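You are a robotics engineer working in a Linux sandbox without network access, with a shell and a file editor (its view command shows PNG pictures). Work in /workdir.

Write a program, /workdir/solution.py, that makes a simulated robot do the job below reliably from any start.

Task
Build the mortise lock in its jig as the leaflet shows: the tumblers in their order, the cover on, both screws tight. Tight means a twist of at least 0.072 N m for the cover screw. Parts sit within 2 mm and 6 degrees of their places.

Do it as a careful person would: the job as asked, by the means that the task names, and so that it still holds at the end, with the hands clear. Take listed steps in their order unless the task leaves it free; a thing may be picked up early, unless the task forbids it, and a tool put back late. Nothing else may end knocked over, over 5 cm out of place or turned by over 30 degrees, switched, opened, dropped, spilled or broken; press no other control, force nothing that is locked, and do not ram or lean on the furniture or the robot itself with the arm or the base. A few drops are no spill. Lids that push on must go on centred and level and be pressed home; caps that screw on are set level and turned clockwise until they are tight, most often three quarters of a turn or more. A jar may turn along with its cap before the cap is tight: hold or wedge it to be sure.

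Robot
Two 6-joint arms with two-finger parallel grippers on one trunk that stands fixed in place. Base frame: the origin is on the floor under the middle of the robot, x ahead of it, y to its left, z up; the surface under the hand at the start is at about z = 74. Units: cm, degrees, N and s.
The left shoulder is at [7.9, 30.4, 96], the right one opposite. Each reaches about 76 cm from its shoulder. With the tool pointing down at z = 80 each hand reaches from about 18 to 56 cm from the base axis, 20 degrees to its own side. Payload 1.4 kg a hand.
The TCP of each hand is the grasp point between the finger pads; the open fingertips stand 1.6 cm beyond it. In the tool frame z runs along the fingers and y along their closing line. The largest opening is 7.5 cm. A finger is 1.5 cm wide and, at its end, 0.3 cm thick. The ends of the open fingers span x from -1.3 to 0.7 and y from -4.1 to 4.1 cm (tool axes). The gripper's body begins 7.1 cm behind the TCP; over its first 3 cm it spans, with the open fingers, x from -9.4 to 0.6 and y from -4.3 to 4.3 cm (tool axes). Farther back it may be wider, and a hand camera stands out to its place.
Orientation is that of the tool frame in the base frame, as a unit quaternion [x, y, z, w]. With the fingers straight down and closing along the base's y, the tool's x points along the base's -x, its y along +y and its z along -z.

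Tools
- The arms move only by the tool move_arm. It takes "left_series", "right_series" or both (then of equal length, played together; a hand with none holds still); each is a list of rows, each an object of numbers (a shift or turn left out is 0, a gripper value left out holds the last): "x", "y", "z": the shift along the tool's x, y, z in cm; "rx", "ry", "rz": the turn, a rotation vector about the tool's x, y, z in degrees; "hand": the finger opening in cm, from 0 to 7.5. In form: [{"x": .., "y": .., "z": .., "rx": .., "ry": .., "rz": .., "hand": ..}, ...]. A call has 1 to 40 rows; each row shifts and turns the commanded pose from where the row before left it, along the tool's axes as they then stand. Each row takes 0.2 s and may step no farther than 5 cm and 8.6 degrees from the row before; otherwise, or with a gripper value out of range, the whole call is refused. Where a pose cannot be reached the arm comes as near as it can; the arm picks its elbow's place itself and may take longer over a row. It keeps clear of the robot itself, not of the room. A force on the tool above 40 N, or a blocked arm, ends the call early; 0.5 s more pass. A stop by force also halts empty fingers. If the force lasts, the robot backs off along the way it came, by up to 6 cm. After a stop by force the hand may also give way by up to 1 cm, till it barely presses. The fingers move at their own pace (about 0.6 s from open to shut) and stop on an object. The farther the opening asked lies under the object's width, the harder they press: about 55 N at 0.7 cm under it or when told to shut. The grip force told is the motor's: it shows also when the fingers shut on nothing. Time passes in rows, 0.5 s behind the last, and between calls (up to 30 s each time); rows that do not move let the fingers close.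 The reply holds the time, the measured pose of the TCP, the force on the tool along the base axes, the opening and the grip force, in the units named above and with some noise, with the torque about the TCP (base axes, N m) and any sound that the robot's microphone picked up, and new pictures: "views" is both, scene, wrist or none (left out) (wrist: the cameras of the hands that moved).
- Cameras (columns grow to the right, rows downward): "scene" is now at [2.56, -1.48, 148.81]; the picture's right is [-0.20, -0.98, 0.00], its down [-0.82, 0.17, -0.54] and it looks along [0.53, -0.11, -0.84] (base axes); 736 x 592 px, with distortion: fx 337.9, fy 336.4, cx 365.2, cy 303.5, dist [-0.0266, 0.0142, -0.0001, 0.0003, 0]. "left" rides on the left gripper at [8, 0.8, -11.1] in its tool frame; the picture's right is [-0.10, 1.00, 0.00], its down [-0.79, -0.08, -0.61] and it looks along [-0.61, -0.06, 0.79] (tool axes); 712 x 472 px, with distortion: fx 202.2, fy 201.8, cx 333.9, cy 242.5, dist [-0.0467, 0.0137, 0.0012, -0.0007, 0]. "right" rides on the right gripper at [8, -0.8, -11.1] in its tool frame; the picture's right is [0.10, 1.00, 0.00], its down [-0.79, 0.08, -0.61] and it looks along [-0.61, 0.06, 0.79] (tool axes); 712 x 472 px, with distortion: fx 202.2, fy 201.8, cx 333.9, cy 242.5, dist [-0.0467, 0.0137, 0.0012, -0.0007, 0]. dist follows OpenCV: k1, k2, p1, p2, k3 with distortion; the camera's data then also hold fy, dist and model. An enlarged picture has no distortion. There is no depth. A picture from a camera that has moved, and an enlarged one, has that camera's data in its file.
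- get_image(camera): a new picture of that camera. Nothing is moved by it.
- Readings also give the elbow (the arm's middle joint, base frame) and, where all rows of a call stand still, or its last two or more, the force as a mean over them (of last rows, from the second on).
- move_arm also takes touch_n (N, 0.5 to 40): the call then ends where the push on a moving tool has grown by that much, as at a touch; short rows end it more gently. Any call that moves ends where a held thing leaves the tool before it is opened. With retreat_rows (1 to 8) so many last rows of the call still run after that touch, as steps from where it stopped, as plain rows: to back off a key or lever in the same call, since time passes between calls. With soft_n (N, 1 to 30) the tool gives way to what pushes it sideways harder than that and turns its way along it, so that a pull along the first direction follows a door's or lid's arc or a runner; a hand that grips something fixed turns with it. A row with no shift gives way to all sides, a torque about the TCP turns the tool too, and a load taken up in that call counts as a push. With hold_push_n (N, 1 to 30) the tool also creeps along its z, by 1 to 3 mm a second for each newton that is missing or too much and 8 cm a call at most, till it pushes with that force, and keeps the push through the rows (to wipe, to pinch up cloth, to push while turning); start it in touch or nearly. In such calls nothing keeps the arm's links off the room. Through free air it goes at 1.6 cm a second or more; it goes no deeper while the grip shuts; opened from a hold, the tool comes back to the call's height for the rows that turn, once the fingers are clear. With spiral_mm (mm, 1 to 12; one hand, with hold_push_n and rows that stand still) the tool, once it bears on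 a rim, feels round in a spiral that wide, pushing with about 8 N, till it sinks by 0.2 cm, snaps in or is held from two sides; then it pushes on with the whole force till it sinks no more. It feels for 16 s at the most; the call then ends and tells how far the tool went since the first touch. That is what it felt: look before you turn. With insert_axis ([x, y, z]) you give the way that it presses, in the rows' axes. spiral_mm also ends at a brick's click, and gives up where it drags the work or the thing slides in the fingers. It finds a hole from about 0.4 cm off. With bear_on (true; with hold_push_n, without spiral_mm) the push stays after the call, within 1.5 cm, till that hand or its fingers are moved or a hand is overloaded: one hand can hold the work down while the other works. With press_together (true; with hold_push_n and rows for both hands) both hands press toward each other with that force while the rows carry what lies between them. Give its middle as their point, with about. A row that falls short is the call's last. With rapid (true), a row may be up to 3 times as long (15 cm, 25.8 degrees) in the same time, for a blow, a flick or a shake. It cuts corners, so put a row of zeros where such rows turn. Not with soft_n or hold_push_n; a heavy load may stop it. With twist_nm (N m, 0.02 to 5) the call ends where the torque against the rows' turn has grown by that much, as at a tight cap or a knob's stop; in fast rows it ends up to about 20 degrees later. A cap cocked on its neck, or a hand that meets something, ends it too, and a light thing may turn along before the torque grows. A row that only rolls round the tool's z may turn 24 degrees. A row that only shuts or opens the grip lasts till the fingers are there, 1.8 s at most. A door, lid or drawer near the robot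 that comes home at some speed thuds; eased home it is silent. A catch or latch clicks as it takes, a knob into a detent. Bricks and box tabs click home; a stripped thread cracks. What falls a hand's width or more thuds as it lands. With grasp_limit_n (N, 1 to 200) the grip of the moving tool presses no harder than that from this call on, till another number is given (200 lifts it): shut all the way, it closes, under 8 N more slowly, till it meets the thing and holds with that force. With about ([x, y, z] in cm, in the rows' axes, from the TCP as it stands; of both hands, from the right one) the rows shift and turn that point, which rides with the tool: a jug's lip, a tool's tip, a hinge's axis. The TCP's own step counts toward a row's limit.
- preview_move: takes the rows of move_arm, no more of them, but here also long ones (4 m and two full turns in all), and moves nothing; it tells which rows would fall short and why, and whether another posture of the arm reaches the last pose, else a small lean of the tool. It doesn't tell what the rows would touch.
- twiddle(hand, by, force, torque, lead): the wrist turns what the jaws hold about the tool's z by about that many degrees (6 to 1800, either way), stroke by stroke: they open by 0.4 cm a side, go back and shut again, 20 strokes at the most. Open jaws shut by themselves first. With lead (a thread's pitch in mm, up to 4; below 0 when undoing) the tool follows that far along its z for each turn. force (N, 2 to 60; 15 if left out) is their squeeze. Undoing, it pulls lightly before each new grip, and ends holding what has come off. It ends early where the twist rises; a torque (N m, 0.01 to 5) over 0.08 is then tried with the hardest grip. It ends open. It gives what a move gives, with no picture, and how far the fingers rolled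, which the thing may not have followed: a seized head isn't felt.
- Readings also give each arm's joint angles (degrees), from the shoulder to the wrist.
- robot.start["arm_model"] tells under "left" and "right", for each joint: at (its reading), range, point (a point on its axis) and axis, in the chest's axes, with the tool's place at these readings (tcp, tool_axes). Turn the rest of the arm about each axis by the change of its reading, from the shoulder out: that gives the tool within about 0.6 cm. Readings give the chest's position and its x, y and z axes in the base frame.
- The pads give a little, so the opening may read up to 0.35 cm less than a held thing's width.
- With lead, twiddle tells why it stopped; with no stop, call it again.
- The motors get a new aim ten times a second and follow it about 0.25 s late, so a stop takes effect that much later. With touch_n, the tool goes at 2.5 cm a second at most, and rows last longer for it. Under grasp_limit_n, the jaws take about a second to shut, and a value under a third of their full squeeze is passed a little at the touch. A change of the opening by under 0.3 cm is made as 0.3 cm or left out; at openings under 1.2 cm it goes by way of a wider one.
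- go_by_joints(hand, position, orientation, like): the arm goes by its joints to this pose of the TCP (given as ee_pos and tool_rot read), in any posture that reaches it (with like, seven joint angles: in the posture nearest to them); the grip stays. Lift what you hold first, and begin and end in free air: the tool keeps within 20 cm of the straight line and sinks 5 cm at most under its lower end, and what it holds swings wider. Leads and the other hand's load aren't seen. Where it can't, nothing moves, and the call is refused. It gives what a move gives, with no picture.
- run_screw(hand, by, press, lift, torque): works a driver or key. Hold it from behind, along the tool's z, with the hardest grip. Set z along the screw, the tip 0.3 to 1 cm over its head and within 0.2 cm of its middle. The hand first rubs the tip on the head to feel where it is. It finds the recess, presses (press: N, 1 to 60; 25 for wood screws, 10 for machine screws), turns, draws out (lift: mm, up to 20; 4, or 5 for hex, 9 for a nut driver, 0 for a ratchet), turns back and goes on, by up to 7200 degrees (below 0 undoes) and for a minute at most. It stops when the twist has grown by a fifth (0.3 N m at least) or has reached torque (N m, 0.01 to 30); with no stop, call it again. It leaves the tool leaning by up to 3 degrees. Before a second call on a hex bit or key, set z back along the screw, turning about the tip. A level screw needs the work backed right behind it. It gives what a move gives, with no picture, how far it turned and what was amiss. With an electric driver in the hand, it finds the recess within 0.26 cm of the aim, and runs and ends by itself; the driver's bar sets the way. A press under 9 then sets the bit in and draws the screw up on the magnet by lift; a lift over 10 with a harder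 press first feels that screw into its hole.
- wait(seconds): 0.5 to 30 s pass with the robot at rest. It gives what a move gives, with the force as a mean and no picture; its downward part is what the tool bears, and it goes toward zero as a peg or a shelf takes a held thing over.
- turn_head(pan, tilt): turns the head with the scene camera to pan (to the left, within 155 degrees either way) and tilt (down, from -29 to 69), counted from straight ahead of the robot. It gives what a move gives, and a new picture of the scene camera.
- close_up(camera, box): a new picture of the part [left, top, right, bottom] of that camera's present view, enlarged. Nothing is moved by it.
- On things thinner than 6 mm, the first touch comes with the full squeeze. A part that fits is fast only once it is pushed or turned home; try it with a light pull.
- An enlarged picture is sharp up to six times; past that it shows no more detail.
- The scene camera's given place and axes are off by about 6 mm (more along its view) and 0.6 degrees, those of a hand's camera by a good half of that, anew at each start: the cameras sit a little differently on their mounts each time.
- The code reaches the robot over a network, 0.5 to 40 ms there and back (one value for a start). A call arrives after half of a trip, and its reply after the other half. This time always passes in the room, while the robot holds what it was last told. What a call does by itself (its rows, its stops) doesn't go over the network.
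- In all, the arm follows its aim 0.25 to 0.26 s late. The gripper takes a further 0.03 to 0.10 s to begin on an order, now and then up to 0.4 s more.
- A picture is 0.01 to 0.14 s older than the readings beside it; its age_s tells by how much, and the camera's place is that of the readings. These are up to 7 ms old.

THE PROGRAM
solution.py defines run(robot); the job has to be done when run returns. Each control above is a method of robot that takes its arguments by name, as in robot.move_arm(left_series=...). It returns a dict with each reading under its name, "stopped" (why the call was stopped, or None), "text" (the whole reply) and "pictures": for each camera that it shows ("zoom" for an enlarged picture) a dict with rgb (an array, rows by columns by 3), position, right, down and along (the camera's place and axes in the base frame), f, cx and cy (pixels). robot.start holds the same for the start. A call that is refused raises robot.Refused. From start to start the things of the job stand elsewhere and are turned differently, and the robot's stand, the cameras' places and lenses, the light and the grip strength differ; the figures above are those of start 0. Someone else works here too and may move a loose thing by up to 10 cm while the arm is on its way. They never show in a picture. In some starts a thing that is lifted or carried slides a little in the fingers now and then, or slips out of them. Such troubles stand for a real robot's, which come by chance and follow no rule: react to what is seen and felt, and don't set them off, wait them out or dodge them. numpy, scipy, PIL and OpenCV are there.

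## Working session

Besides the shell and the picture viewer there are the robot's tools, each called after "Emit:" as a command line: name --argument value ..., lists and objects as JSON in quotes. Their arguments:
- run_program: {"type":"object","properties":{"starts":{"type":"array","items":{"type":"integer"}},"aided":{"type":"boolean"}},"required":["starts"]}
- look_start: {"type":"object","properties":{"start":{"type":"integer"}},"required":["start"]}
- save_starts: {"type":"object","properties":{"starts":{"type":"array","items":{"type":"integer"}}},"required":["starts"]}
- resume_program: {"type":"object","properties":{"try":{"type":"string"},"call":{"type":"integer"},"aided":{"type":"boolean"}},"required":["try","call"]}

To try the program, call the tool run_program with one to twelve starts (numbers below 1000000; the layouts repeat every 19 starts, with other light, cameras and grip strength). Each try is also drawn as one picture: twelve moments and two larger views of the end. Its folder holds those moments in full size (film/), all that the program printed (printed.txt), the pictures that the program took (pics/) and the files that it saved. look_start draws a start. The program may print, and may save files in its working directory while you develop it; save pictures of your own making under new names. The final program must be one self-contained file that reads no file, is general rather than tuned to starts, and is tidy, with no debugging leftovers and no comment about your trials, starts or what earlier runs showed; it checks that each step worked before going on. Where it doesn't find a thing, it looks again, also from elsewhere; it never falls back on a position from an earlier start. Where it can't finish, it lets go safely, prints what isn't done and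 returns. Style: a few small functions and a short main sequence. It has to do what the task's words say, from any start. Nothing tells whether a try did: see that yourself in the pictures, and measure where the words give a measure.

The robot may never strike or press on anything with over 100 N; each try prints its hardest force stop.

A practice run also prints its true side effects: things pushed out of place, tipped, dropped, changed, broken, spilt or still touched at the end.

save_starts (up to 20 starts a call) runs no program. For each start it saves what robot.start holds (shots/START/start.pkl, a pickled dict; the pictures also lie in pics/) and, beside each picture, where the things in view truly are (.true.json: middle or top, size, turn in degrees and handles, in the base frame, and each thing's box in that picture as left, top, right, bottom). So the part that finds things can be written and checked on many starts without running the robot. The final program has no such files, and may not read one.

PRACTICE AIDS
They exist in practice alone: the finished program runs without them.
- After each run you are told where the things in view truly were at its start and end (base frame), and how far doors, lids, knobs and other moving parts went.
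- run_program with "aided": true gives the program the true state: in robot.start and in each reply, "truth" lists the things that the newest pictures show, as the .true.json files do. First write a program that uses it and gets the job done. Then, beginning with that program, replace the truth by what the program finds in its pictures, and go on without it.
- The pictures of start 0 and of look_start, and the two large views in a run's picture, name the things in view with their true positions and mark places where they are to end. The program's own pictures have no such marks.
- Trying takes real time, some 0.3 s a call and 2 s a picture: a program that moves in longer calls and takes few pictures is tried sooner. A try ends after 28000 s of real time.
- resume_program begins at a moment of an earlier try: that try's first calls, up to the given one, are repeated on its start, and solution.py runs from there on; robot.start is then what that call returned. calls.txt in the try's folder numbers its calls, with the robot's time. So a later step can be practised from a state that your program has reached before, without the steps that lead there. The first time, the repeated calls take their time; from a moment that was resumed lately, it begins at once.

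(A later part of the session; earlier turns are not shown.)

```bash
cd /workdir/dev; cat v_job.py v_scene.py v_kit.py
```

```text
# ---------------------------------------------------------------- the job

def holder(cell, part):
    """The arm that has a part in its fingers, if any. One that has slipped out over the lock is looked for there."""
    for arm in cell.arms:
        if arm.load:
            arm.grip(0, part.squeeze)
            if arm.width > 0.2:
                return arm
            print('The %s has slipped out.' % part.name)
            point, arm.load, part.tumbled = load_view(arm)[0], [], len(part.bases) > 1
            arm.lift(HOVER, hand=4)
            if cell.over_lock(point):
                spot(cell, arm, part, np.r_[point[:2], cell.lock[2, 3] + 1], 5)


def deliver(cell, arm, part, goal):
    """Take the held part to a seat or a place on the bench; with no goal, anywhere that is free."""
    if goal is None:
        set_aside(cell, arm, part)
    elif cell.over_lock(goal[:3, 3]):
        put_in(cell, arm, part, goal)
    else:
        put_down(cell, arm, part, goal)


def shift_part(cell, part, choose):
    """Carry a part once, as choose plans it. One that a setback has left in the fingers gets a second chance at its goal."""
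    arm = holder(cell, part)
    if arm:
        goal, part.goal = part.goal, None
        return deliver(cell, arm, part, goal)
    if part.pose is None:
        search_for(cell, part)
    plan = not part.done and approach(cell, part, choose)
    if plan:
        arm, G, width, goal = plan
        grasp(cell, arm, part, G, width, goal)
        deliver(cell, arm, part, part.goal)


def uncover(cell):
    """Lay the cover elsewhere if it lies on other parts, or may be hiding a tumbler."""
    cover, others = cell.cover, [p for p in cell.parts if p is not cell.cover and p.shape is not SCREW]
    if cover.pose is None or any(clearance([(COVER, cover.pose)], carry(p.pose, p.shape.points)) < 1.5 if p.pose is not None
                                 else p.raised for p in others):
        shift_part(cell, cover, choose_relay)
        take_stock(cell)


def fit_part(cell, part):
    """Take a part to its seat, by way of better places on the bench where no one grasp serves.

    If it will not go in, the part before it may have shifted; that one is looked at again, and set right.
    """
    before = cell.parts[max(cell.parts.index(part) - 1, 0)]
    for _ in range(7):
        if part.jams > 1 and not any(arm.load for arm in cell.arms):
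            part.jams, before.done = 0, False
        shift_part(cell, part if before.done else before, choose_move)
        if part.done:
            return
    raise Setback('the %s cannot be taken in a way that suits its seat' % part.name)


def drive_screws(cell):
    """Take the driver, tighten both screws with it, and put it back."""
    arm = holder(cell, cell.driver) or take_driver(cell)
    loose = [screw for screw in cell.screws if not screw.tight and screw.presses <= PRESSES]
    if loose and cell.driver.origin is not None:
        draw_out(cell, arm)
    for screw in loose:
        tighten(cell, arm, screw)
    put_driver_back(cell, arm)
    if any(not screw.tight and screw.presses <= PRESSES for screw in loose):
        raise Setback('the driver has turned in the fingers')


def persist(cell, step, *subject):
    """Go through a step, and take it up again after each setback, a few times over."""
    for left in range(11, -1, -1):
        try:
            step(cell, *subject)
            break
        except (Setback, cell.robot.Refused) as setback:
            say(trace()) # DEBUG
            print('Setback:', setback)
            if not left:
                raise Setback(setback)
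    for arm in cell.arms:
        arm.berth = BERTH


def stand_down(cell):
    """Put down whatever a hand still holds, and move the hands clear."""
    for arm in cell.arms:
        if arm.load and arm.width > 0.2:
            part = next(p for p in [*cell.parts, cell.driver] if p.shape is arm.load[0][0] and p.pose is None)
            put_driver_back(cell, arm) if part is cell.driver else set_aside(cell, arm, part)
        arm.load = []
    park(cell)


def run(robot):
    cell = Cell(robot)
    try:
        persist(cell, take_stock)
        for arm in cell.arms:
            persist(cell, calibrate, arm)
        mark('uncover') # DEBUG
        persist(cell, uncover)
        for part in cell.parts:
            mark(part.name) # DEBUG
            if part is cell.screws[0]:
                persist(cell, take_stock)
            persist(cell, fit_part, part)
        mark('driver') # DEBUG
        persist(cell, drive_screws)
    except Setback as setback:
        print('Giving up:', setback)
    except Exception: say(trace()) # DEBUG
    mark('end') # DEBUG
    try:
        persist(cell, stand_down)
    except Setback as setback:
        print('The hands are not clear:', setback)
    undone = ['fit the ' + p.name for p in cell.parts if not p.done] + ['tighten the ' + s.name for s in cell.screws if not s.tight]
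    print('Not done: ' + ', '.join(undone) if undone else 'The lock is built.')


# ---------------------------------------------------------------- finding things

BENCH = 14, 102, -80, 66  # the stretch of x and y that the head searches
FLAT = 1, 1, 0.3, 3, 3, 10  # how loosely a thing that lies on the bench is fitted
SURE, LIKELY = 1.4, 1.0  # scores of a find


def overhead(views, x0, x1, y0, y1, scale=14):
    """Views from one spot, redrawn as one picture that looks straight down on a stretch of the table."""
    eye = views[0].pose[:3, 3]
    size = int((y1 - y0) * scale), int((x1 - x0) * scale)
    rgb, f, centre = np.zeros((*size[::-1], 3), np.uint8), scale * (eye[2] - TABLE), scale * np.array([y1 - eye[1], x1 - eye[0]])
    pose = shift(*eye) @ turn(z=90) @ DOWN
    for view in views:
        H = lens_matrix(view.f, view.centre) @ (inv(view.pose) @ pose)[:3, :3] @ inv(lens_matrix(f, centre))
        layer = cv2.warpPerspective(cv2.cvtColor(view.rgb, cv2.COLOR_RGB2RGBA), H, size, flags=cv2.INTER_LINEAR | cv2.WARP_INVERSE_MAP)
        inside, layer = layer[..., 3] == 255, layer[..., :3]
        shared = inside & rgb.any(2)
        rgb[inside] = (layer[inside] * (rgb[shared].sum() + 1.0) / (layer[shared].sum() + 1.0)).clip(0, 255)
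    return View(dict(rgb=rgb, f=f, cx=centre[0], cy=centre[1]), pose)


def lens_matrix(f, centre):
    return np.array([[f, 0, centre[0]], [0, f, centre[1]], [0, 0, 1]])


def survey(robot):
    """The whole bench as the head sees it, put together from enlarged pictures."""
    lens = robot.turn_head(pan=-7, tilt=60)['pictures']['scene']
    size = np.array(lens['rgb'].shape[1::-1])
    tile = (size / 3.85).astype(int)
    columns = np.linspace(0, size[0] - tile[0], 4)
    rows = (lens['cy'] - 0.38 * lens['f'] + (tile[1] - 8) * np.arange(-1, 2)).clip(0)
    corners = [*product(columns[1:3], rows[:1]), *[(x, y) for y in rows[1:] for x in columns[[1, 2, 0, 3]]]]
    pictures = [robot.close_up(camera='scene', box=[int(v) for v in np.r_[c, c + tile]])['pictures']['zoom'] for c in corners]
    return overhead([View(p) for p in pictures], *BENCH)


def paint(view, shape, T, origin=(0, 0), size=None):
    """A patch of the view in which each piece of a placed shape bears its number from 1, its holes 255."""
    labels = np.zeros(tuple(view.size if size is None else size)[::-1], np.uint8)
    for k, clouds in sorted(enumerate(shape.clouds), key=lambda piece: (piece[1][0] @ T[2, :3]).max()):
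        for hole, cloud in enumerate(clouds):
            outline = cv2.convexHull(np.round((view.pixels(apply(T, cloud)) - origin) * 8).clip(-1e6, 1e6).astype(np.int32))
            cv2.fillConvexPoly(labels, outline, 255 if hole else k + 1, shift=3)
    return labels


def stencil(view, shape, T, shrink):
    """Where each of a placed shape's colours should show, and the ground around it, as weights over a patch."""
    pixels, rim = view.pixels(apply(T, shape.corners)), int(0.3 * view.scale(T[:3, 3])) + 1
    origin = (pixels.min(0).clip(-view.size) - rim) // shrink * shrink
    size = ((pixels.max(0).clip(0, 2 * view.size) + rim - origin) // shrink + 1).clip(1).astype(int)
    labels = paint(view, shape, T, origin, size * shrink)
    areas = {name: np.isin(labels, [k + 1 for k, c in enumerate(shape.colours) if c == name]) for name in set(shape.colours)}
    total = sum(np.sqrt(area.sum()) for area in areas.values())
    weights = {name: area / (np.sqrt(area.sum()) * total + 1e-6) for name, area in areas.items()}
    ring = (cv2.dilate(labels, np.ones((2 * rim + 1,) * 2)) > 0) & (labels == 0)
    weights['ground'] = 0.7 * ring / (ring.sum() + 1)
    return origin // shrink, {name: shrunk(w, shrink) * shrink ** 2 for name, w in weights.items()}


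def shrunk(image, shrink):
    return cv2.resize(image.astype(np.float32), None, fx=1 / shrink, fy=1 / shrink, interpolation=cv2.INTER_AREA)


def colour_match(view, masks, shape, T, reach=0.0, shrink=1):
    """The best level shift, within reach cm, of a placed shape over the (shrunk) masks of a view, and its score."""
    origin, weights = stencil(view, shape, T, shrink)
    r, total = int(reach * view.scale(T[:3, 3]) / shrink), -0.7
    for name, w in weights.items():
        patch = cv2.warpAffine(masks[name], np.c_[np.eye(2), r - origin], np.add(w.shape[::-1], 2 * r), flags=cv2.INTER_NEAREST)
        total = total + cv2.matchTemplate(patch, w, cv2.TM_CCORR)
    _, score, _, at = cv2.minMaxLoc(total)
    middle = apply(T, shape.middle)
    return score, shift(*view.on_level(view.pixels(middle) + (np.array(at) - r) * shrink, middle[2]) - middle) @ T


def turned(attitude=np.eye(4), most=180, step=12):
    return [turn(z=yaw) @ attitude for yaw in range(-most, most, step)]


def lying(shape, attitude, x, y, level):
    """The pose of a shape that rests on a level in that attitude, with its middle at x, y."""
    points = apply(attitude, np.vstack([shape.corners, shape.middle]))
    return shift(x - points[-1, 0], y - points[-1, 1], level - points[:-1, 2].min()) @ attitude


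def scan(top, masks, shape, attitudes, level, count=6):
    """The likeliest poses of a shape in an overhead view, by its colours alone."""
    shrink = int(np.clip(shape.radius / 1.2, 2, 7))
    masks = {name: shrunk(masks[name], shrink) for name in {*shape.colours, 'ground'}}
    clues = cv2.blur(masks[shape.colours[0]], (4, 4)) > 0.6
    spots = top.on_level(np.argwhere(clues)[:, ::-1] * shrink, level + shape.middle[2])[:, :2]
    cell = (top.pose[2, 3] - TABLE) / 3
    cells, found = np.round(spots / cell), []
    for key in np.unique(cells, axis=0):
        low, high = (f(spots[(cells == key).all(1)], 0) for f in (np.min, np.max))
        reach = (high - low).max() / 2 + shape.radius * 0.7
        found += [colour_match(top, masks, shape, lying(shape, attitude, *(low + high) / 2, level), reach, shrink)
                  for attitude in attitudes]
    return [max((colour_match(top, masks, shape, around(shape, T, turn(z=a)), 0.2 + shape.radius / 5, shrink) for a in range(-6, 7, 3)),
                key=lambda f: f[0]) for T in leaders(shape, found, count, 1.5, 30)]


def leaders(shape, found, count, distance, angle):
    """The best few of some scored poses, no two of them alike."""
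    best = []
    for _, T in sorted(found, key=lambda f: -f[0]):
        if len(best) < count and not any(alike(shape, T, U, distance, angle) for U in best):
            best.append(T)
    return best


def around(shape, T, rotation):
    """A placed shape's pose after a turn about its middle."""
    middle = apply(T, shape.middle)
    return shift(*middle) @ rotation @ shift(*-middle) @ T


def alike(shape, T, U, distance, angle):
    return norm(apply(T, shape.middle) - apply(U, shape.middle)) < distance and norm(rotvec(inv(T) @ U)) < angle


def on_table(top):
    """The colour masks of an overhead view, without what lies beyond the mat."""
    mat = cv2.morphologyEx(top.colours['mat'].astype(np.uint8), cv2.MORPH_OPEN, np.ones((9, 9)))
    outline = cv2.convexHull(max(cv2.findContours(mat, cv2.RETR_EXTERNAL, cv2.CHAIN_APPROX_SIMPLE)[0], key=cv2.contourArea))
    inside = cv2.erode(cv2.fillConvexPoly(np.zeros_like(mat), outline, 1), np.ones((9, 9))) > 0
    return {name: mask & inside for name, mask in top.colours.items()}


def without(top, masks, items, rim=2):
    """The masks with placed shapes counted as ground."""
    covered = np.any([paint(top, shape, T) for shape, T in items] + [masks['ground'] & False], 0)
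    covered = cv2.dilate(covered.astype(np.uint8), np.ones((2 * rim + 1,) * 2)) > 0
    return {name: mask | covered if name == 'ground' else mask & ~covered for name, mask in masks.items()}


def detect(top, masks, shape, attitudes, level, slack):
    """Poses of a shape in an overhead view, best first, each with a score up to 2 from its colours and edges."""
    found = []
    for score, T in scan(top, masks, shape, attitudes, level):
        if score > 0.1:
            M, quality = fit([top], [(shape, T)], shift(*apply(T, shape.middle)), slack, 2 + shape.radius / 2)
            found.append((score + quality, M @ T))
    return sorted(found, key=lambda f: -f[0])


def sightings(top, masks, part, level, all_ways):
    """Like detect, for a part that stands upright or lies in any way; where it was sought in vain, it comes later.

    The spring scores low for its gaps, and seen from its end it looks as if it stood, so it has a start where it lies.
    """
    found = [(score + 0.25 * (part.shape is SPRING and k == 0), T)
             for k, base in enumerate(part.bases[:None if all_ways and (part.tumbled or not part.raised) else 1])
             for score, T in detect(top, masks, part.looks, turned(standing_on(base)), level, FLAT)]
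    return sorted(found, key=lambda f: 0.3 * sum(alike(part.shape, f[1], T, 1.5, 181) for T in part.decoys) - f[0])


def white_rests(top, masks):
    """The white rails, rings and blocks that parts are stored on, as placed shapes. A screw's glint is smaller or ragged."""
    white, rests = cv2.morphologyEx(masks['white'].astype(np.uint8), cv2.MORPH_OPEN, np.ones((3, 3))), []
    for outline in cv2.findContours(white, cv2.RETR_EXTERNAL, cv2.CHAIN_APPROX_SIMPLE)[0]:
        frame = cv2.minAreaRect(outline)
        if cv2.contourArea(outline) > np.clip(0.68 * np.prod(frame[1]), 65, 150):
            rests.append((Shape(plate(top.on_level(cv2.boxPoints(frame), BOARD + 0.7)[:, :2], BOARD, BOARD + 1.1)), np.eye(4)))
    return rests


def own_colour(view, shape, point):
    """What each pixel says for or against a shape by its colours, glints aside. The spring is told by its fine texture."""
    kernel = cv2.getStructuringElement(cv2.MORPH_ELLIPSE, (2 * int(0.15 * view.scale(point)) + 1,) * 2)
    if shape is SPRING:
        light = np.log(cv2.GaussianBlur(view.rgb.max(2).astype(np.float32), (0, 0), 0.7) + 8)
        texture = cv2.morphologyEx(light, cv2.MORPH_CLOSE, kernel) - cv2.morphologyEx(light, cv2.MORPH_OPEN, kernel)
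        return 1.2 * cv2.morphologyEx(texture, cv2.MORPH_OPEN, kernel).clip(0, 0.5) - 0.3
    mask = np.any([view.colours[name] for name in {*shape.colours, *['mat'] * (shape is SWITCH)}], 0).astype(np.float32)
    return 0.62 * cv2.morphologyEx(mask, cv2.MORPH_CLOSE, kernel) - 0.6


class Clues:
    """What views from several sides show of a shape near a point: its colours, and edges that no known thing accounts for."""

    def __init__(self, views, shape, point, known):
        self.shape, self.known, self.fields = shape, known, []
        for view in views:
            shrink = int(np.clip(round(view.scale(point) / 12), 2, 6))
            old = np.zeros(view.rgb.shape[:2], np.float32)
            old[tuple(view.pixels(visible_edges(view, known, (), 2)[0]).astype(int).T[::-1])] = 1
            fresh = (1 - 2.2 * cv2.GaussianBlur(np.float32(shrunk(old, shrink) > 0), (0, 0), 0.9)).clip(0)
            field = np.dstack([edge_field(view, shrink) * fresh[..., None], shrunk(own_colour(view, shape, point), shrink)])
            self.fields.append((view, shrink, field))

    def best(self, T, shifts=np.zeros((1, 3)), hidden=True):
        """The score of the best shift of the shape from a pose, and the pose then. What is hidden is left out, if asked."""
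        middle, inside, scores = apply(T, self.shape.middle), apply(T, self.shape.inside), np.zeros(len(shifts))
        for view, shrink, field in self.fields:
            P, D = visible_edges(view, [(self.shape, T)], self.known * hidden, 0.12 * view.scale(middle))
            if len(P):
                (pixels, normals), inner = image_normals(view, P, D), view.pixels(inside[shown(view, inside, self.known * hidden)])
                weights = np.vstack([np.insert(doubled(normals), 2, 0, 1), np.tile([0, 0, len(P) / (len(inner) + 1)], (len(inner), 1))])
                x, y = np.round((view.pixels(middle + shifts) - view.pixels(middle)).clip(-450, 450) / shrink).astype(int).T
                r = np.abs([x, y]).max()
                scores += slide(field, shrink, np.vstack([pixels, inner]), weights, r)[y + r, x + r] / np.sqrt(len(P)) - np.sqrt(len(P)) / 20
        return scores.max(), shift(*shifts[scores.argmax()]) @ T

    def allow(self, T):
        """Whether the shape would be mostly in sight at a pose, and its colours are there."""
        inside, votes = apply(T, self.shape.inside), []
        for view, shrink, field in self.fields:
            x, y = (view.pixels(inside[shown(view, inside, self.known)]) / shrink).astype(int).clip(0, np.array(field.shape[1::-1]) - 1).T
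            votes += list(field[y, x, 2])
        return len(votes) > 0.5 * len(inside) * len(self.fields) and np.mean(votes) > -0.18


def cloud_of_shifts(reach, step, heights):
    across = np.arange(-reach, reach + step / 2, step)
    return np.array(list(product(across, across, heights)))


def rummage(clues, point, reach):
    """The likeliest poses of a shape that lies anyhow within reach of a point, narrowed down from random ones."""
    shape, rng, attitudes = clues.shape, np.random.default_rng(0), np.tile(np.eye(4), (20000, 1, 1))
    attitudes[:, :3, :3] = Rotation.random(len(attitudes), 0).as_matrix()
    heights = np.ptp(attitudes[:, 2, :3] @ shape.corners.T, axis=1)
    shifts = cloud_of_shifts(reach, 0.15, np.arange(-1.8, 1.9, 0.3))
    found = [clues.best(shift(*point) @ A @ shift(*-shape.middle), shifts, False) for A in attitudes[heights < heights.min() + 1.8][:500]]
    shifts = cloud_of_shifts(0.4, 0.08, np.arange(-0.4, 0.41, 0.08))
    for count, spread in (28, 14), (14, 9), (10, 5):
        found = [clues.best(around(shape, T, turn(*rng.normal(0, spread / shape.radius ** 0.5, 3) * (k > 0))), shifts, count < 12)
                 for T, k in product(leaders(shape, found, count, 0.7, 20), range(12))]
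    return leaders(shape, found, 8, 0.7, 20)


# ---------------------------------------------------------------- the parts

ALONG, ACROSS, ANY = (0, 180), (90, 270), range(0, 360, 15)  # headings of the hand on a part
SPARE = 3  # grasps of this rank only serve to move a part about on the bench
OVERTURNED = shift(z=0.558) @ turn(x=180)  # a tumbler that lies on its other face


class Part:
    """A part of the lock.

    seat is its pose in the lock, and entry how far above that it first meets what guides it in. It goes in turned
    by twist, may be let go as high as drop, and is picked up with the fingers dip deeper than its grasps have them.
    """

    def __init__(self, name, shape, seat, entry, grips, bases=None, raised=0.0, same=(np.eye(4),), opening=1.0, drop=0.22,
                 twist=0, dip=-0.05):
        self.name, self.shape, self.seat, self.entry, self.grips = name, shape, seat, entry, grips
        self.bases, self.same = shape.bases if bases is None else np.array(bases, float), np.array(same)
        self.raised, self.opening, self.drop, self.twist, self.dip = raised, opening, drop, twist, dip
        self.level, self.squeeze = TABLE + 0.25 + 1.3 * (raised > 0), 200 if shape in (COVER, DRIVER, SCREW, SPRING) else 30
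        self.push = 1.2 if shape is SCREW else 3.5  # how hard it is pressed in
        self.blur = 0.5 if shape is SPRING else 0.17 + 0.012 * shape.radius  # how far off its seat it may seem to be
        self.looks = SCREW_GLINT if shape is SCREW else shape
        self.pose = self.origin = self.goal = None
        self.done = self.tight = self.tumbled = False
        self.jams = self.presses = 0  # how often it did not go in, and how often the driver was set on it
        self.leeway = 0  # how far the fingers may brush other things, where it lies hemmed in
        self.flops, self.decoys = [], []  # grasps that did not work out, and poses at which it was sought in vain

    @cached_property
    def grasps(self):
        """Tool poses on the part at which the fingers keep clear of the rest of it, their widths, and their ranks."""
        G, widths, ranks = map(np.array, zip(*self.grips, *spare_grips(self.shape) * (len(self.bases) > 1 and not self.raised)))
        free = clearance([(self.shape, np.eye(4))], carry(G, gripper_balls(widths + 0.4)), 0.3) > 0.1
        return G[free], widths[free], ranks[free]

    def akin(self, grasp):
        """Which of its grasps are much like this one."""
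        return np.abs(as_six(inv(grasp) @ self.grasps[0]) / np.repeat([4, 14], 3)).max(1) < 1

    def from_above(self, pose):
        """Which of its grasps come from above when it has this pose, with the fingers off the mat."""
        G, widths, _ = self.grasps
        lowest = (carry(pose @ G, gripper_balls(widths)) @ [0, 0, 1, -1]).min(1)
        return ((pose @ G)[:, 2, 2] < -0.4) & (lowest > TABLE - 0.1 - self.raised)

    @property
    def misgivings(self):
        """What speaks against each grasp from how its like has fared."""
        return 1.2 * sum(map(self.akin, self.flops), np.zeros(len(self.grasps[0])))

    @property
    def middle(self):
        return apply(self.pose, self.shape.middle)

    @property
    def upright(self):
        return np.argmax(self.bases @ -self.pose[2, :3]) == 0

    def unrolled(self, T):
        """Of the poses that look the same as T, the one in which its bases face down the most."""
        rolls = [around(SPRING, np.eye(4), turn(x=a)) for a in range(0, 360 if self.shape is SPRING else 1, 4)]
        return max((T @ S @ R for S, R in product(self.same, rolls)), key=lambda U: -(self.bases @ U[2, :3]).sum() + 0.01 * U[2, 2])


def grips(*places, first=0):
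    """Grasps at places (x, y, height of the fingertips, headings of the hand, width) on a part, ranked in this order."""
    rises = {tilt: 0.3 * np.cos(np.radians(tilt)) + 0.56 * abs(np.sin(np.radians(tilt))) for tilt in range(-60, 61, 6)}
    return [(tool_pose((x, y, tip + rises[tilt]), heading, tilt) @ inv(PINCH), width, rank)
            for rank, (x, y, tip, headings, width) in enumerate(places, first) for heading, tilt in product(headings, rises)]


def spare_grips(shape):
    """Grasps from all round across each piece of a shape, and across all of it where that is level both on a side and upright."""
    frames = turn(z=90), np.eye(4), turn(x=90)
    spans = [((cloud.min(0) + cloud.max(0)) / 2, *across) for cloud, *_ in shape.clouds for across in zip(np.ptp(cloud, axis=0), frames)]
    for yaw in {round(np.degrees(np.arctan2(y, x))) % 180 for x, y, z in shape.bases if abs(z) < 0.5}:
        reach = shape.corners @ turn(z=yaw)[:3, 1]
        ends = [shape.corners[np.abs(reach - end) < 0.05].mean(0) for end in (reach.min(), reach.max())]
        spans.append((np.mean(ends, 0), np.ptp(reach), turn(z=yaw)))
    return [(shift(*middle) @ across @ turn(x=flip) @ turn(y=tilt) @ inv(PINCH), width, SPARE)
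            for middle, width, across in spans for flip, tilt in product((0, 180), range(0, 360, 12)) if 0.35 < width < 5]


def hub_grips(width, *tips):
    return grips(*[(0, 0, tip, ANY, width) for tip in tips])


def screw_grips():
    """Grasps on a screw's head with its tip towards the hand's camera, and spare ones for a screw that lies."""
    spare = grips((1.3, 0, 0, ALONG, 0.92), (0.9, 0, 0, ACROSS, 1.8), first=SPARE)
    spare += grips((1.1, 0, 0, (25, 155, 205, 335), 1.6), (0.9, 0, 0, (55, 125, 235, 305), 1.9), first=SPARE + 4)
    return [(tool_pose((0, 0, 1.56), 0, tilt) @ shift(0.25, 0, -0.03) @ inv(PINCH), 0.92, 0) for tilt in range(42, 63, 2)] + [
        (turn(y=-80) @ shift(z=-0.03) @ G, width, rank) for G, width, rank in spare]


def tumbler_grips():
    spare = grips((-3, 0, 0.03, ALONG, 2.2), (-1.2, 0, 0.03, ALONG, 1.96), (-1.8, 0, 0.03, ACROSS, 5.2), first=SPARE)
    return grips((-3, 0, -0.12, ALONG, 2.2)) + spare + [(OVERTURNED @ G, width, rank) for G, width, rank in spare]


def driver_grips():
    return [(tool_pose((0, 0, -depth), 0, tilt), 4.2, 0) for depth, tilt in product((3.5, 5), range(0, 91, 3))]


def kit():
    """The parts in the leaflet's order."""
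    return [
        Part('switch', SWITCH, shift(-1.2, -7.4), 0.4, grips((0, 0, 0.6, ACROSS, 2.0), (0, 0, 0.72, ALONG, 1.0)), drop=0.32),
        Part('motor', MOTOR, shift(-2.7, 2.2), 0.4, grips((0.1, 0, 0.55, ALONG, 1.8), (0, 0, 0.55, ACROSS, 2.8)), drop=0.32),
        Part('latch', LATCH, shift(-3.1, 5.8), 1.83, grips(*[(x, 0, 0.12, ALONG, 0.69) for x in (1.1, 1.6, 2.1)],
                                                           (-1.2, 0, 0.3, ALONG, 2.4), (4.6, 0, 0.75, ACROSS, 0.39))),
        Part('spring', SPRING, shift(3.17, 5.8), 1.5, grips((0, 0, 0.42, ALONG, 1.2)), [(0, 0, -1), (1, 0, 0)],
             same=(np.eye(4), turn(z=180)), opening=0.4, drop=0.5, dip=0.3),
        Part('follower', FOLLOWER, shift(1, 1.6, -0.35), 0.6, hub_grips(2.27, 1.0, 1.2), drop=0.25, twist=6),
        Part('cam', CAM, shift(-2.4, -1), 1.6, hub_grips(1.6, 0.7, 0.85)),
        Part('rocker', ROCKER, shift(3.4, -1.2), 1.6, hub_grips(1.49, 0.7, 0.85)),
        Part('deadbolt', DEADBOLT, shift(-3.04, -4.6), 2.25,
             grips((-0.6, 0, 0.8, ALONG, 3.4), (-0.35, 0, 0.8, ALONG, 3.4), (-1.7, 0, 0.55, ACROSS, 3.4))),
        *[Part(name + ' tumbler', tumbler(neck, colour), shift(2.2, -4.6, z), 2.25 - z, tumbler_grips(),
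               [(0, 0, -1), (0, 0, 1)], raised=0.8, same=[np.eye(4)] + [OVERTURNED] * (neck == 0), drop=min(0.65, 1.38 - z))
          for name, colour, neck, z in (('brass', 'gold', 0.35, 0.3), ('black', 'black', 0, 0.6), ('steel', 'steel', -0.35, 0.9))],
        Part('cover', COVER, shift(z=1.6), 0.65, grips((1, 1.6, 0.4, ANY, 2.68)), [(0, 0, -1)], raised=0.8),
        *[Part(name + ' screw', SCREW, shift(x, y, 1.05), 0.75, screw_grips(), [(0.985, 0, -0.174)], same=turned(), drop=0.45,
               dip=0.25)
          for name, (x, y) in zip(('left', 'right'), SCREW_HOLES)]]
```

```bash
cd /workdir/dev; cat v_cell.py v_drive.py
```

```text
# ---------------------------------------------------------------- the bench and getting about on it

class Cell:
    """The two arms and what is known of the bench. Places count from where the head saw the lock."""

    def __init__(self, robot):
        self.robot, self.arms, self.parts = robot, (Arm(robot, 'left'), Arm(robot, 'right')), kit()
        self.lock = self.leaflet = self.rack = self.top = None
        self.stand = np.eye(4)
        self.driver = Part('driver', DRIVER, shift(z=15.6), 6.65, driver_grips(), [(0, 0, -1)], opening=3.3)
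        self.cover, self.screws, self.rests = self.parts[-3], self.parts[-2:], []
        self.arms[0].other, self.arms[1].other = self.arms[::-1]

    def things(self, but=None):
        """The placed shapes of all that stands on the bench."""
        placed = [(LOCK, self.lock), (LEAFLET, self.leaflet), (RACK, self.rack),
                  *[(p.shape, p.pose) for p in [*self.parts, self.driver] if p is not but]]
        return [(shape, T) for shape, T in placed if T is not None]

    def seats(self, part):
        return self.lock @ part.seat @ part.same

    def over_lock(self, point):
        return (np.abs(apply(inv(self.lock), point)[:2]) < (6.6, 13.6)).all()

    def behind_stand(self, point, cameras):
        """For each of some camera poses, whether the robot's own stand hides the surroundings of a point from it."""
        return STAND.hides(apply(inv(self.stand), cameras[:, :3, 3]), apply(inv(self.stand), point - [1, 0, 0]))

    def obstacles(self, but=None, ground=TABLE):
        rests = self.rests if but is None or but.shape is SCREW else []  # the other parts lie on theirs
        return [(STAND, self.stand), (TABLETOP, shift(z=min(ground, BOARD + 0.3))), *rests, *self.things(but)]

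    def blockers(self, but=None):
        """All that may hide a part from a camera."""
        return [(shape, T) for shape, T in self.things(but) + self.arms[0].body() + self.arms[1].body()
                if but is None or T is not but.pose]


def room(cell, arm, q, others):
    """How clear of the bench's things, and with a wider berth of the other arm's shapes, the arm is at each q."""
    balls, berth = arm.balls(q), max(arm.berth, arm.other.berth)
    return np.minimum(clearance(cell.obstacles(), balls, 4.0), clearance(others, balls, berth + 4) - berth)


def exits(arm, q):
    """Ways out of a posture towards the tucked one, each with its cost and two stops."""
    inward, T = np.array([0, 1, 1, 1, 1, 0]), arm.tool(q)
    backed = [*arm.joints_for(np.array([shift(z=6) @ T, T @ shift(z=-9)]), q, 4.5), q + 0.3 * (1 - inward) * (arm.parked - q)]
    return [(cost + share, p, p + share * inward * (TUCKED - p))
            for cost, p, shares in [(0, q, (0, 0.2, 0.5, 1)), *[(0.8, p, (0.3, 1)) for p in backed if np.isfinite(p).all()]]
            for share in shares]


def route(cell, arm, goal, others, margin=2.5):
    """Stops that lead the arm to the goal, drawn in no more than the things in the way call for; or None.

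    A load stays over the bench if there is a way for that.
    """
    second_best = None
    for (_, *out), (_, *back) in sorted(product(exits(arm, arm.q), exits(arm, goal)), key=lambda ways: ways[0][0] + ways[1][0]):
        stops = np.array([arm.q, *out, *back[::-1], goal])
        path = np.vstack([np.linspace(p, q, int(np.abs(q - p).max() / 3) + 2) for p, q in zip(stops, stops[1:])])
        tips = arm.tool(path)[:, :3, 3]
        overhang = arm.load and tips[:, 0].min() < min(tips[0, 0], tips[-1, 0], cell.lock[0, 3] - 19) - 1
        if overhang and second_best is not None:
            continue
        balls = arm.balls(path)
        gaps, apart = clearance(cell.obstacles(), balls, 3.0), clearance(others, balls, max(arm.berth, arm.other.berth) + 1.5)
        needed = np.min([gaps[k] - 0.3 + 0.1 * np.linalg.norm(tips - tips[k], axis=1) for k in (0, -1)], 0)
        if (gaps >= np.minimum(needed, margin)).all() and apart.min() > min(apart[0], apart[-1]) - 1:
            if not overhang:
                return stops[1:]
            second_best = stops[1:]
    return second_best


def any_route(cell, arm, goal):
    """Like route, with less and less of a margin."""
    ways = (route(cell, arm, goal, arm.other.body(), margin) for margin in (2.5, 1.5, 0.7))
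    return next((stops for stops in ways if stops is not None), None)


def travel(cell, arm, goal, hand=None):
    """Take the arm to these joint angles; the other arm makes way if it has to."""
    other = arm.other
    if not np.isfinite(goal).all():
        raise Setback('the %s arm cannot reach there' % arm.side)
    stops = route(cell, arm, goal, other.body()) if room(cell, arm, goal, other.body()) > 0 else None
    if stops is None:
        away = any_route(cell, other, other.parked)
        if away is not None:
            other.glide(*away)
        stops = any_route(cell, arm, goal)
    if stops is None:
        raise Setback('the %s arm finds no free way' % arm.side)
    arm.glide(*stops, hand=hand)
    if np.abs(arm.q - goal).max() > 3:
        arm.glide(goal)


def park(cell):
    for arm in cell.arms:
        if np.abs(arm.q - arm.parked).max() > 5:
            travel(cell, arm, arm.parked)


def viewpoints(cell, arm, point, distances, margin, others):
    """Joint angles at which the arm is clear of everything and its camera has the point in view beyond the fingers."""
    spots = np.array([apply(arm.eye, d * np.array([u, v, 1]) / norm([u, v, 1]))
                      for u, v, d in product((-0.6, 0, 0.6), (-0.7, -0.35), distances)])
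    T = np.array([tool_pose(point, yaw, tilt) for yaw, tilt in product(range(-150, 151, 20), range(-15, 61, 15))])
    q = arm.joints_for((T[:, None] @ np.array([shift(*-spot) for spot in spots])).reshape(-1, 4, 4))
    q = np.vstack([arm.q, q[np.isfinite(q).all(1)]])
    seen = apply(inv(arm.tool() @ arm.eye), point)
    good = np.r_[abs(seen[0]) < 0.8 * seen[2] and -0.85 < seen[1] / seen[2] < -0.25, np.ones(len(q) - 1, bool)]
    return q[good & (room(cell, arm, q, others) > margin) & ~cell.behind_stand(point, arm.tool(q) @ arm.eye)]


def find_fixtures(cell, masks):
    """Note where the survey shows the lock, which is screwed down, and the leaflet and the driver's rack, which are not."""
    for name, shape in ('lock', LOCK), ('leaflet', LEAFLET_FOOT), ('rack', RACK_BLOCK):
        if name != 'lock' or cell.lock is None:
            found = detect(cell.top, masks, shape, turned(most=60), TABLE, (1, 1, 0.01, 0.05, 0.05, 10))
            if found and found[0][0] > 0.8:
                setattr(cell, name, found[0][1])
        if getattr(cell, name) is None:
            raise Setback('the %s is not to be seen' % name)
    if not any(shape is DRIVER for arm in cell.arms for shape, _ in arm.load):
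        cell.driver.pose = cell.rack @ cell.driver.seat


def take_stock(cell):
    """Survey the bench with the head, and note where the fixtures and the loose parts are: the plain ones first."""
    park(cell)
    top = cell.top = survey(cell.robot)
    masks = on_table(top)
    find_fixtures(cell, masks)
    loose = sorted((p for p in cell.parts if not p.done), key=lambda p: -p.shape.radius)
    for part in loose:
        part.pose = None
    known = [*cell.things(), (OUT_OF_REACH, shift(z=TABLE))]
    for screws, (least, rim) in product((False, True), ((SURE, 8), (SURE, 3), (SURE - 0.15, 8), (LIKELY, 3))):
        free = without(top, masks, known, rim)
        if screws:
            cell.rests = white_rests(top, without(top, masks, known, 8))
            free = without(top, free, cell.rests, 4)
        for part in [p for p in loose if p.pose is None and (p.shape is SCREW) == screws]:
            found = sightings(top, free, part, part.level, part.tumbled or least == LIKELY)
            if found and found[0][0] > least:
                say('  stock',part.name,'%.2f'%found[0][0]) if least<SURE else 0 # DEBUG
                part.pose = part.unrolled(found[0][1])
                free, masks = (without(top, m, [(part.shape, part.pose)]) for m in (free, masks))


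def view_of_lock(cell, arm, point, radius, reach=0.0):
    """A picture near the lock whose camera pose is set right by the lock in it, and how well the lock was found."""
    view, lock = arm.look(point, radius), [(LOCK, cell.lock), *[(COVER, cell.cover.pose)] * cell.cover.done]
    blockers = [(shape, T) for shape, T in cell.blockers() if shape not in dict(lock)]
    scope = dict(rolls=range(-6, 7, 2), zooms=np.arange(0.88, 1.13, 0.04)) if reach else {}
    M, quality = locate([view], lock, shift(*point), np.repeat([0.2 + reach / 2, 0.3 + reach], 3), blockers, reach + 0.6,
                        spread=4 + 2 * reach, **scope)
    view.pose = inv(M) @ view.pose
    return view, quality


def find_fingers(arm):
    """Correct the camera's place on the hand by how it sees the tips of the open fingers."""
    T = arm.tool()
    view, tips = arm.look(T[:3, 3], 4.5), [(Shape(finger.clouds[-1]), U) for finger, U in arm.hand()[:2]]
    fits = [locate([view], tips, T, np.repeat([1.0, 0.5], 3), (), 1.0, spread=6, zooms=(zoom,)) for zoom in np.arange(0.88, 1.13, 0.03)]
    M, quality = max(fits, key=lambda f: f[1])
    if quality < 0.35:
        raise Setback('the %s camera does not see its fingers' % arm.side)
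    arm.eye = inv(M @ T) @ view.pose


def calibrate(cell, arm):
    """Learn the arm's errors from looks at the lock in postures as unlike as can be."""
    middle, other = cell.lock[:3, 3], arm.other
    q = viewpoints(cell, arm, middle, (23, 28), 3.9, other.body(other.parked))
    q = q[(arm.tool(q) @ arm.eye)[:, 2, 3] > middle[2] + 17]
    apart = -np.abs(q - np.median(q, 0)).sum(1)
    for k in range(9):
        goal = q[np.argmax(apart)]
        apart = np.minimum(apart if k else np.inf, np.linalg.norm((q - goal) * [3, 2, 2, 2, 1.5, 0.7], axis=1))
        travel(cell, arm, goal, hand=6)
        if k == 0:
            find_fingers(arm)
        view, quality = view_of_lock(cell, arm, middle, 12, 2 if arm.fixes else 6)
        if quality > 0.6:
            arm.learn(view.pose @ inv(arm.eye))
        if len(arm.fixes) == 7:
            break
    if len(arm.fixes) < 4:
        raise Setback('the %s camera does not find the lock' % arm.side)
    cell.stand = shift(*np.mean([(inv(undo) - a.chain.pose(q))[:3, 3] for a in cell.arms for q, undo in a.fixes], 0))


# ---------------------------------------------------------------- driving the screws

DRIVEN = 0.4  # how high a screw's tip is in the lock once its head bears on the cover
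CLEAR = 8.2  # how far the driver is raised to clear its rack
WEIGHT = 4.6  # the driver's, in N
PRESSES = 14  # how often the driver is tried on one screw


def ease_of_driving(cell, arm, screw, G):
    """ease for each turn of the driver over a screw (rows) and each grasp on it (columns)."""
    poses = cell.lock @ shift(*screw.seat[:2, 3], -1) @ inv(TIP) @ screw.same
    return ease(cell, arm, cell.driver, poses[:, None], G, np.full(len(G), 4.2))


def plan_driver(cell):
    """The best arm and grasp for the driver."""
    driver = cell.driver
    G, widths, _ = driver.grasps
    merit = np.array([ease(cell, arm, driver, driver.pose, G, widths + driver.opening)
                      + sum(ease_of_driving(cell, arm, screw, G).max(0) for screw in cell.screws) for arm in cell.arms])
    if not np.isfinite(merit).any():
        raise Setback('the driver cannot be reached')
    side, k = np.unravel_index(merit.argmax(), merit.shape)
    return cell.arms[side], G[k]


def sight_driver(cell, arm, view=None):
    """Note how the driver sits in the fingers, where it turns easily about their closing line; returns its pose."""
    held = arm.load[0][1]
    arm.load = [(DRIVER, shift(held[0, 3], 0, held[2, 3]) @ turn(y=np.degrees(np.arctan2(held[0, 2], held[2, 2]))))]
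    return check_load(cell, arm, cell.driver, [view or arm.look(*load_view(arm))], (0, -5, 5, -10, 10, -16, 16),
                      (0.15, 0.01, 0.15, 0.1, 5, 0.1))


def leave_driver(arm):
    """Open the hand and take it off the driver: back along the fingers or, where the arm can't do that, up."""
    arm.grip(7.5)
    arm.load = []
    try:
        arm.move(arm.tool() @ shift(z=-10), pace=2)
    except Setback:
        arm.lift(10)


def take_driver(cell):
    """Close in on the driver, looking twice, and grip it. Returns the arm."""
    driver = cell.driver
    if driver.pose is None:
        take_stock(cell)
    arm, G = plan_driver(cell)
    travel(cell, arm, arm.joints_for(driver.pose @ G @ shift(z=-10)), hand=7.5)
    for reach, back in (3, 4), (1, 0):
        T, quality = refine([arm.look(driver.middle, 11)], DRIVER, driver.pose, shift(*driver.middle), (1, 1, 0.5, 1.5, 1.5, 5),
                            cell.blockers(but=driver), reach)
        if quality < 0.55:
            driver.pose = None
            raise Setback('the driver is not where it was')
        driver.pose = T
        arm.move(T @ G @ shift(z=-back), pace=2)
    arm.move(T @ G)
    arm.grip(0)
    if abs(arm.width - 4.2) > 0.3:
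        leave_driver(arm)
        raise Setback('the fingers did not close on the driver')
    arm.load, arm.unborne, driver.pose, driver.origin = [(DRIVER, inv(arm.tool()) @ T)], WEIGHT, None, T
    return arm


def draw_out(cell, arm):
    """Draw the held driver straight up out of its rack. It binds there unless the wrist is braced for its weight."""
    driver, last = cell.driver, -np.inf
    for _ in range(18):
        height = (arm.tool() - tool_for(arm, driver.origin))[2, 3]
        say('  draw',arm.unborne,((arm.tool()-tool_for(arm,driver.origin))@arm.tip)[:3,3],rotvec(arm.tool()@inv(tool_for(arm,driver.origin))),arm.reply[arm.side+'_ft_force'],arm.reply[arm.side+'_ft_torque']) # DEBUG
        if height > CLEAR - 0.6 and (sight_driver(cell, arm) - driver.origin)[2, 3] > driver.entry + 0.8:
            driver.origin = None
            return
        try:
            if arm.unborne:
                arm.bear(arm.unborne)
                arm.unborne = 0
                continue
            if height < min(last + 0.3, driver.entry):
                arm.move(arm.tool() @ turn(y=-2))
            arm.move(tool_for(arm, driver.origin, min(height + 0.8 + height / 5, CLEAR + 0.2)))
            last = height
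        except Blocked:
            arm.unborne = WEIGHT / 2
    raise Setback('the driver does not come out of its rack')


def sight_bit(cell, arm, screw):
    """Let the other camera look at the bit and the screw from two sides, and note where both are."""
    other, head, driver = arm.other, apply(screw.pose, RECESS), arm.tool() @ arm.load[0][1]
    views = watch(cell, [other], head + [0, 0, 1.5], 4.5)
    post_observer(cell, arm, arm.q, np.linspace(head - [0, 0, 0.3], head + [0, 0, 4], 5), views[0].pose[:3, 3])
    views += watch(cell, [other], head + [0, 0, 1.5], 4.5)
    fits = [refine(views, DRIVER, driver, driver @ TIP, (0.5, 0.5, 0.4, 0.7, 0.7, 0.5), cell.things(), reach) for reach in (0.8, 2)]
    seen, quality = max(fits, key=lambda f: f[1])
    if quality < 0.55:
        raise Setback('the bit is not to be seen')
    arm.nudge(shift(*((seen - driver) @ TIP)[:3, 3]) @ arm.tool())
    tips = [cell.lock @ shift(*screw.seat[:2, 3], DRIVEN + z) for z in (0, 0.25, 0.5, 0.75)]
    fits = [refine(views, SCREW, T, T, (0.05, 0.05, 0.12, 4, 4, 1), cell.blockers(but=screw), 0.1) for T in tips]
    fits.append(refine(views, SCREW, tips[-1], tips[-1], (0.1, 0.1, 0.2, 8, 8, 1), cell.blockers(but=screw), 0.3, LEANS[:9]))
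    screw.pose = max(fits, key=lambda f: f[1])[0]


def run_in(arm, bit_at, depth):
    """Set the bit in and press, which starts the driver, while the screw goes in by depth. Tells whether the clutch clicked."""
    arm.press((bit_at(-0.3), (0, 0, -2)), (bit_at(-0.45 - depth), (0, 0, -12.5)), sink=(arm.tool() - bit_at(-0.1))[2, 3])
    heard = arm.reply['text']
    for _ in range(4):
        if 'click' not in heard:
            arm.drive([{}] * 12)
            heard += arm.reply['text']
    say('  drive','click' in heard,heard.count('clock'),((arm.tool()-bit_at(0))@arm.tip)[:3,3],rotvec(arm.tool()@inv(bit_at(0))),arm.reply[arm.side+'_ft_force']) # DEBUG
    arm.follow(np.linspace(arm.command, arm.q, 4))
    heard += arm.reply['text']
    bit = arm.tool() @ arm.tip
    arm.move(shift(*bit[:3, 3]) @ turn(z=6) @ shift(*-bit[:3, 3]) @ arm.tool())  # untwisted, the bit lets go of the head
    arm.lift(0.6)
    arm.lift(1.2)
    return 'click' in heard


def tighten(cell, arm, screw):
    """Press the driver onto a screw, if this hold on it allows that, till its clutch clicks and the head bears on the cover."""
    def bit_at(height):
        return tool_for(arm, shift(*apply(screw.pose, RECESS)) @ inv(TIP) @ rotation, height)
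    merit = ease_of_driving(cell, arm, screw, inv(arm.load[0][1])[None])[:, 0]
    if not np.isfinite(merit).any():
        return
    rotation, clicked = turn(z=yaw_of(cell.lock)) @ screw.same[merit.argmax()], False
    travel(cell, arm, arm.joints_for(bit_at(3.5), spare=3))
    post_observer(cell, arm, arm.reach(bit_at(1.3)), apply(screw.pose, np.linspace((0, 0, 1.5), (0, 0, 6), 5)))
    while True:
        sight_driver(cell, arm)
        arm.settle(bit_at(0), 0.25, 0.3, above=1.3)
        sight_bit(cell, arm, screw)
        say('  screw',as_six(inv(cell.lock)@screw.pose),as_six(arm.load[0][1])) # DEBUG
        depth = (inv(cell.lock) @ screw.pose)[2, 3] - DRIVEN
        screw.tight, screw.presses = clicked and depth < 0.15, screw.presses + 1
        if screw.tight or screw.presses > PRESSES:
            return arm.move(bit_at(3.5))
        if arm.settle(bit_at(0), 0.08, 0.22, above=0.4, tries=12):
            clicked = run_in(arm, bit_at, max(depth, 0))
        else:
            arm.lift(1.5)


def find_hole(cell, arm):
    """Look at the rack from a step back, and feel for its hole with the bit, which slides forward as it lands."""
    driver = cell.driver
    travel(cell, arm, arm.joints_for(tool_for(arm, cell.rack @ shift(x=-10) @ driver.seat, CLEAR + 0.5)))
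    view = arm.look(apply(cell.rack, (0, -3, 3)), 12)
    sight_driver(cell, arm, view)
    rack, quality = refine([view], RACK, cell.rack, cell.rack, (1, 1, 0.1, 0.5, 0.5, 5), arm.body(), 3)
    if quality < 0.45:
        raise Setback('the rack is not to be seen')
    cell.rack = rack
    for angle, distance in [(0, 0), *product(range(0, 360, 60), [0.55]), *product(range(0, 360, 30), [1.1])]:
        home = shift(*apply(turn(z=angle), (distance, 0, 0)) + rack[:3, 3] - [0.25, 0, 0]) @ turn(z=yaw_of(rack)) @ driver.seat
        arm.move(tool_for(arm, home, CLEAR), pace=2)
        arm.settle(tool_for(arm, home, driver.entry), 0.15, 0.3, above=0.6)
        for depth, sink in (2, 1.0), (3, 0):
            arm.press((tool_for(arm, home, driver.entry - depth), (0, 0, -0.5)), sink=sink)
            miss = ((arm.tool() - tool_for(arm, home, driver.entry)) @ arm.tip)[:3, 3]
            say('  rack',miss) # DEBUG
            if miss[2] < -1.2:
                driver.origin = home
                return
            if norm(miss[:2]) > 0.7:
                break
        arm.follow([arm.q])
    raise Setback('the driver does not go into its rack')


def put_driver_back(cell, arm):
    """Lower the driver into its rack, and let go."""
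    driver = cell.driver
    if driver.origin is None:
        find_hole(cell, arm)
    for height in np.arange((arm.tool() - tool_for(arm, driver.origin))[2, 3] - 1, -1.4, -1.2):
        arm.move(tool_for(arm, driver.origin, max(height, -0.2)))
        say('  lower',((arm.tool()-tool_for(arm,driver.origin))@arm.tip)[:3,3],rotvec(arm.tool()@inv(tool_for(arm,driver.origin)))) # DEBUG
    arm.bear(-WEIGHT / 2)
    driver.pose = driver.origin
    leave_driver(arm)
```

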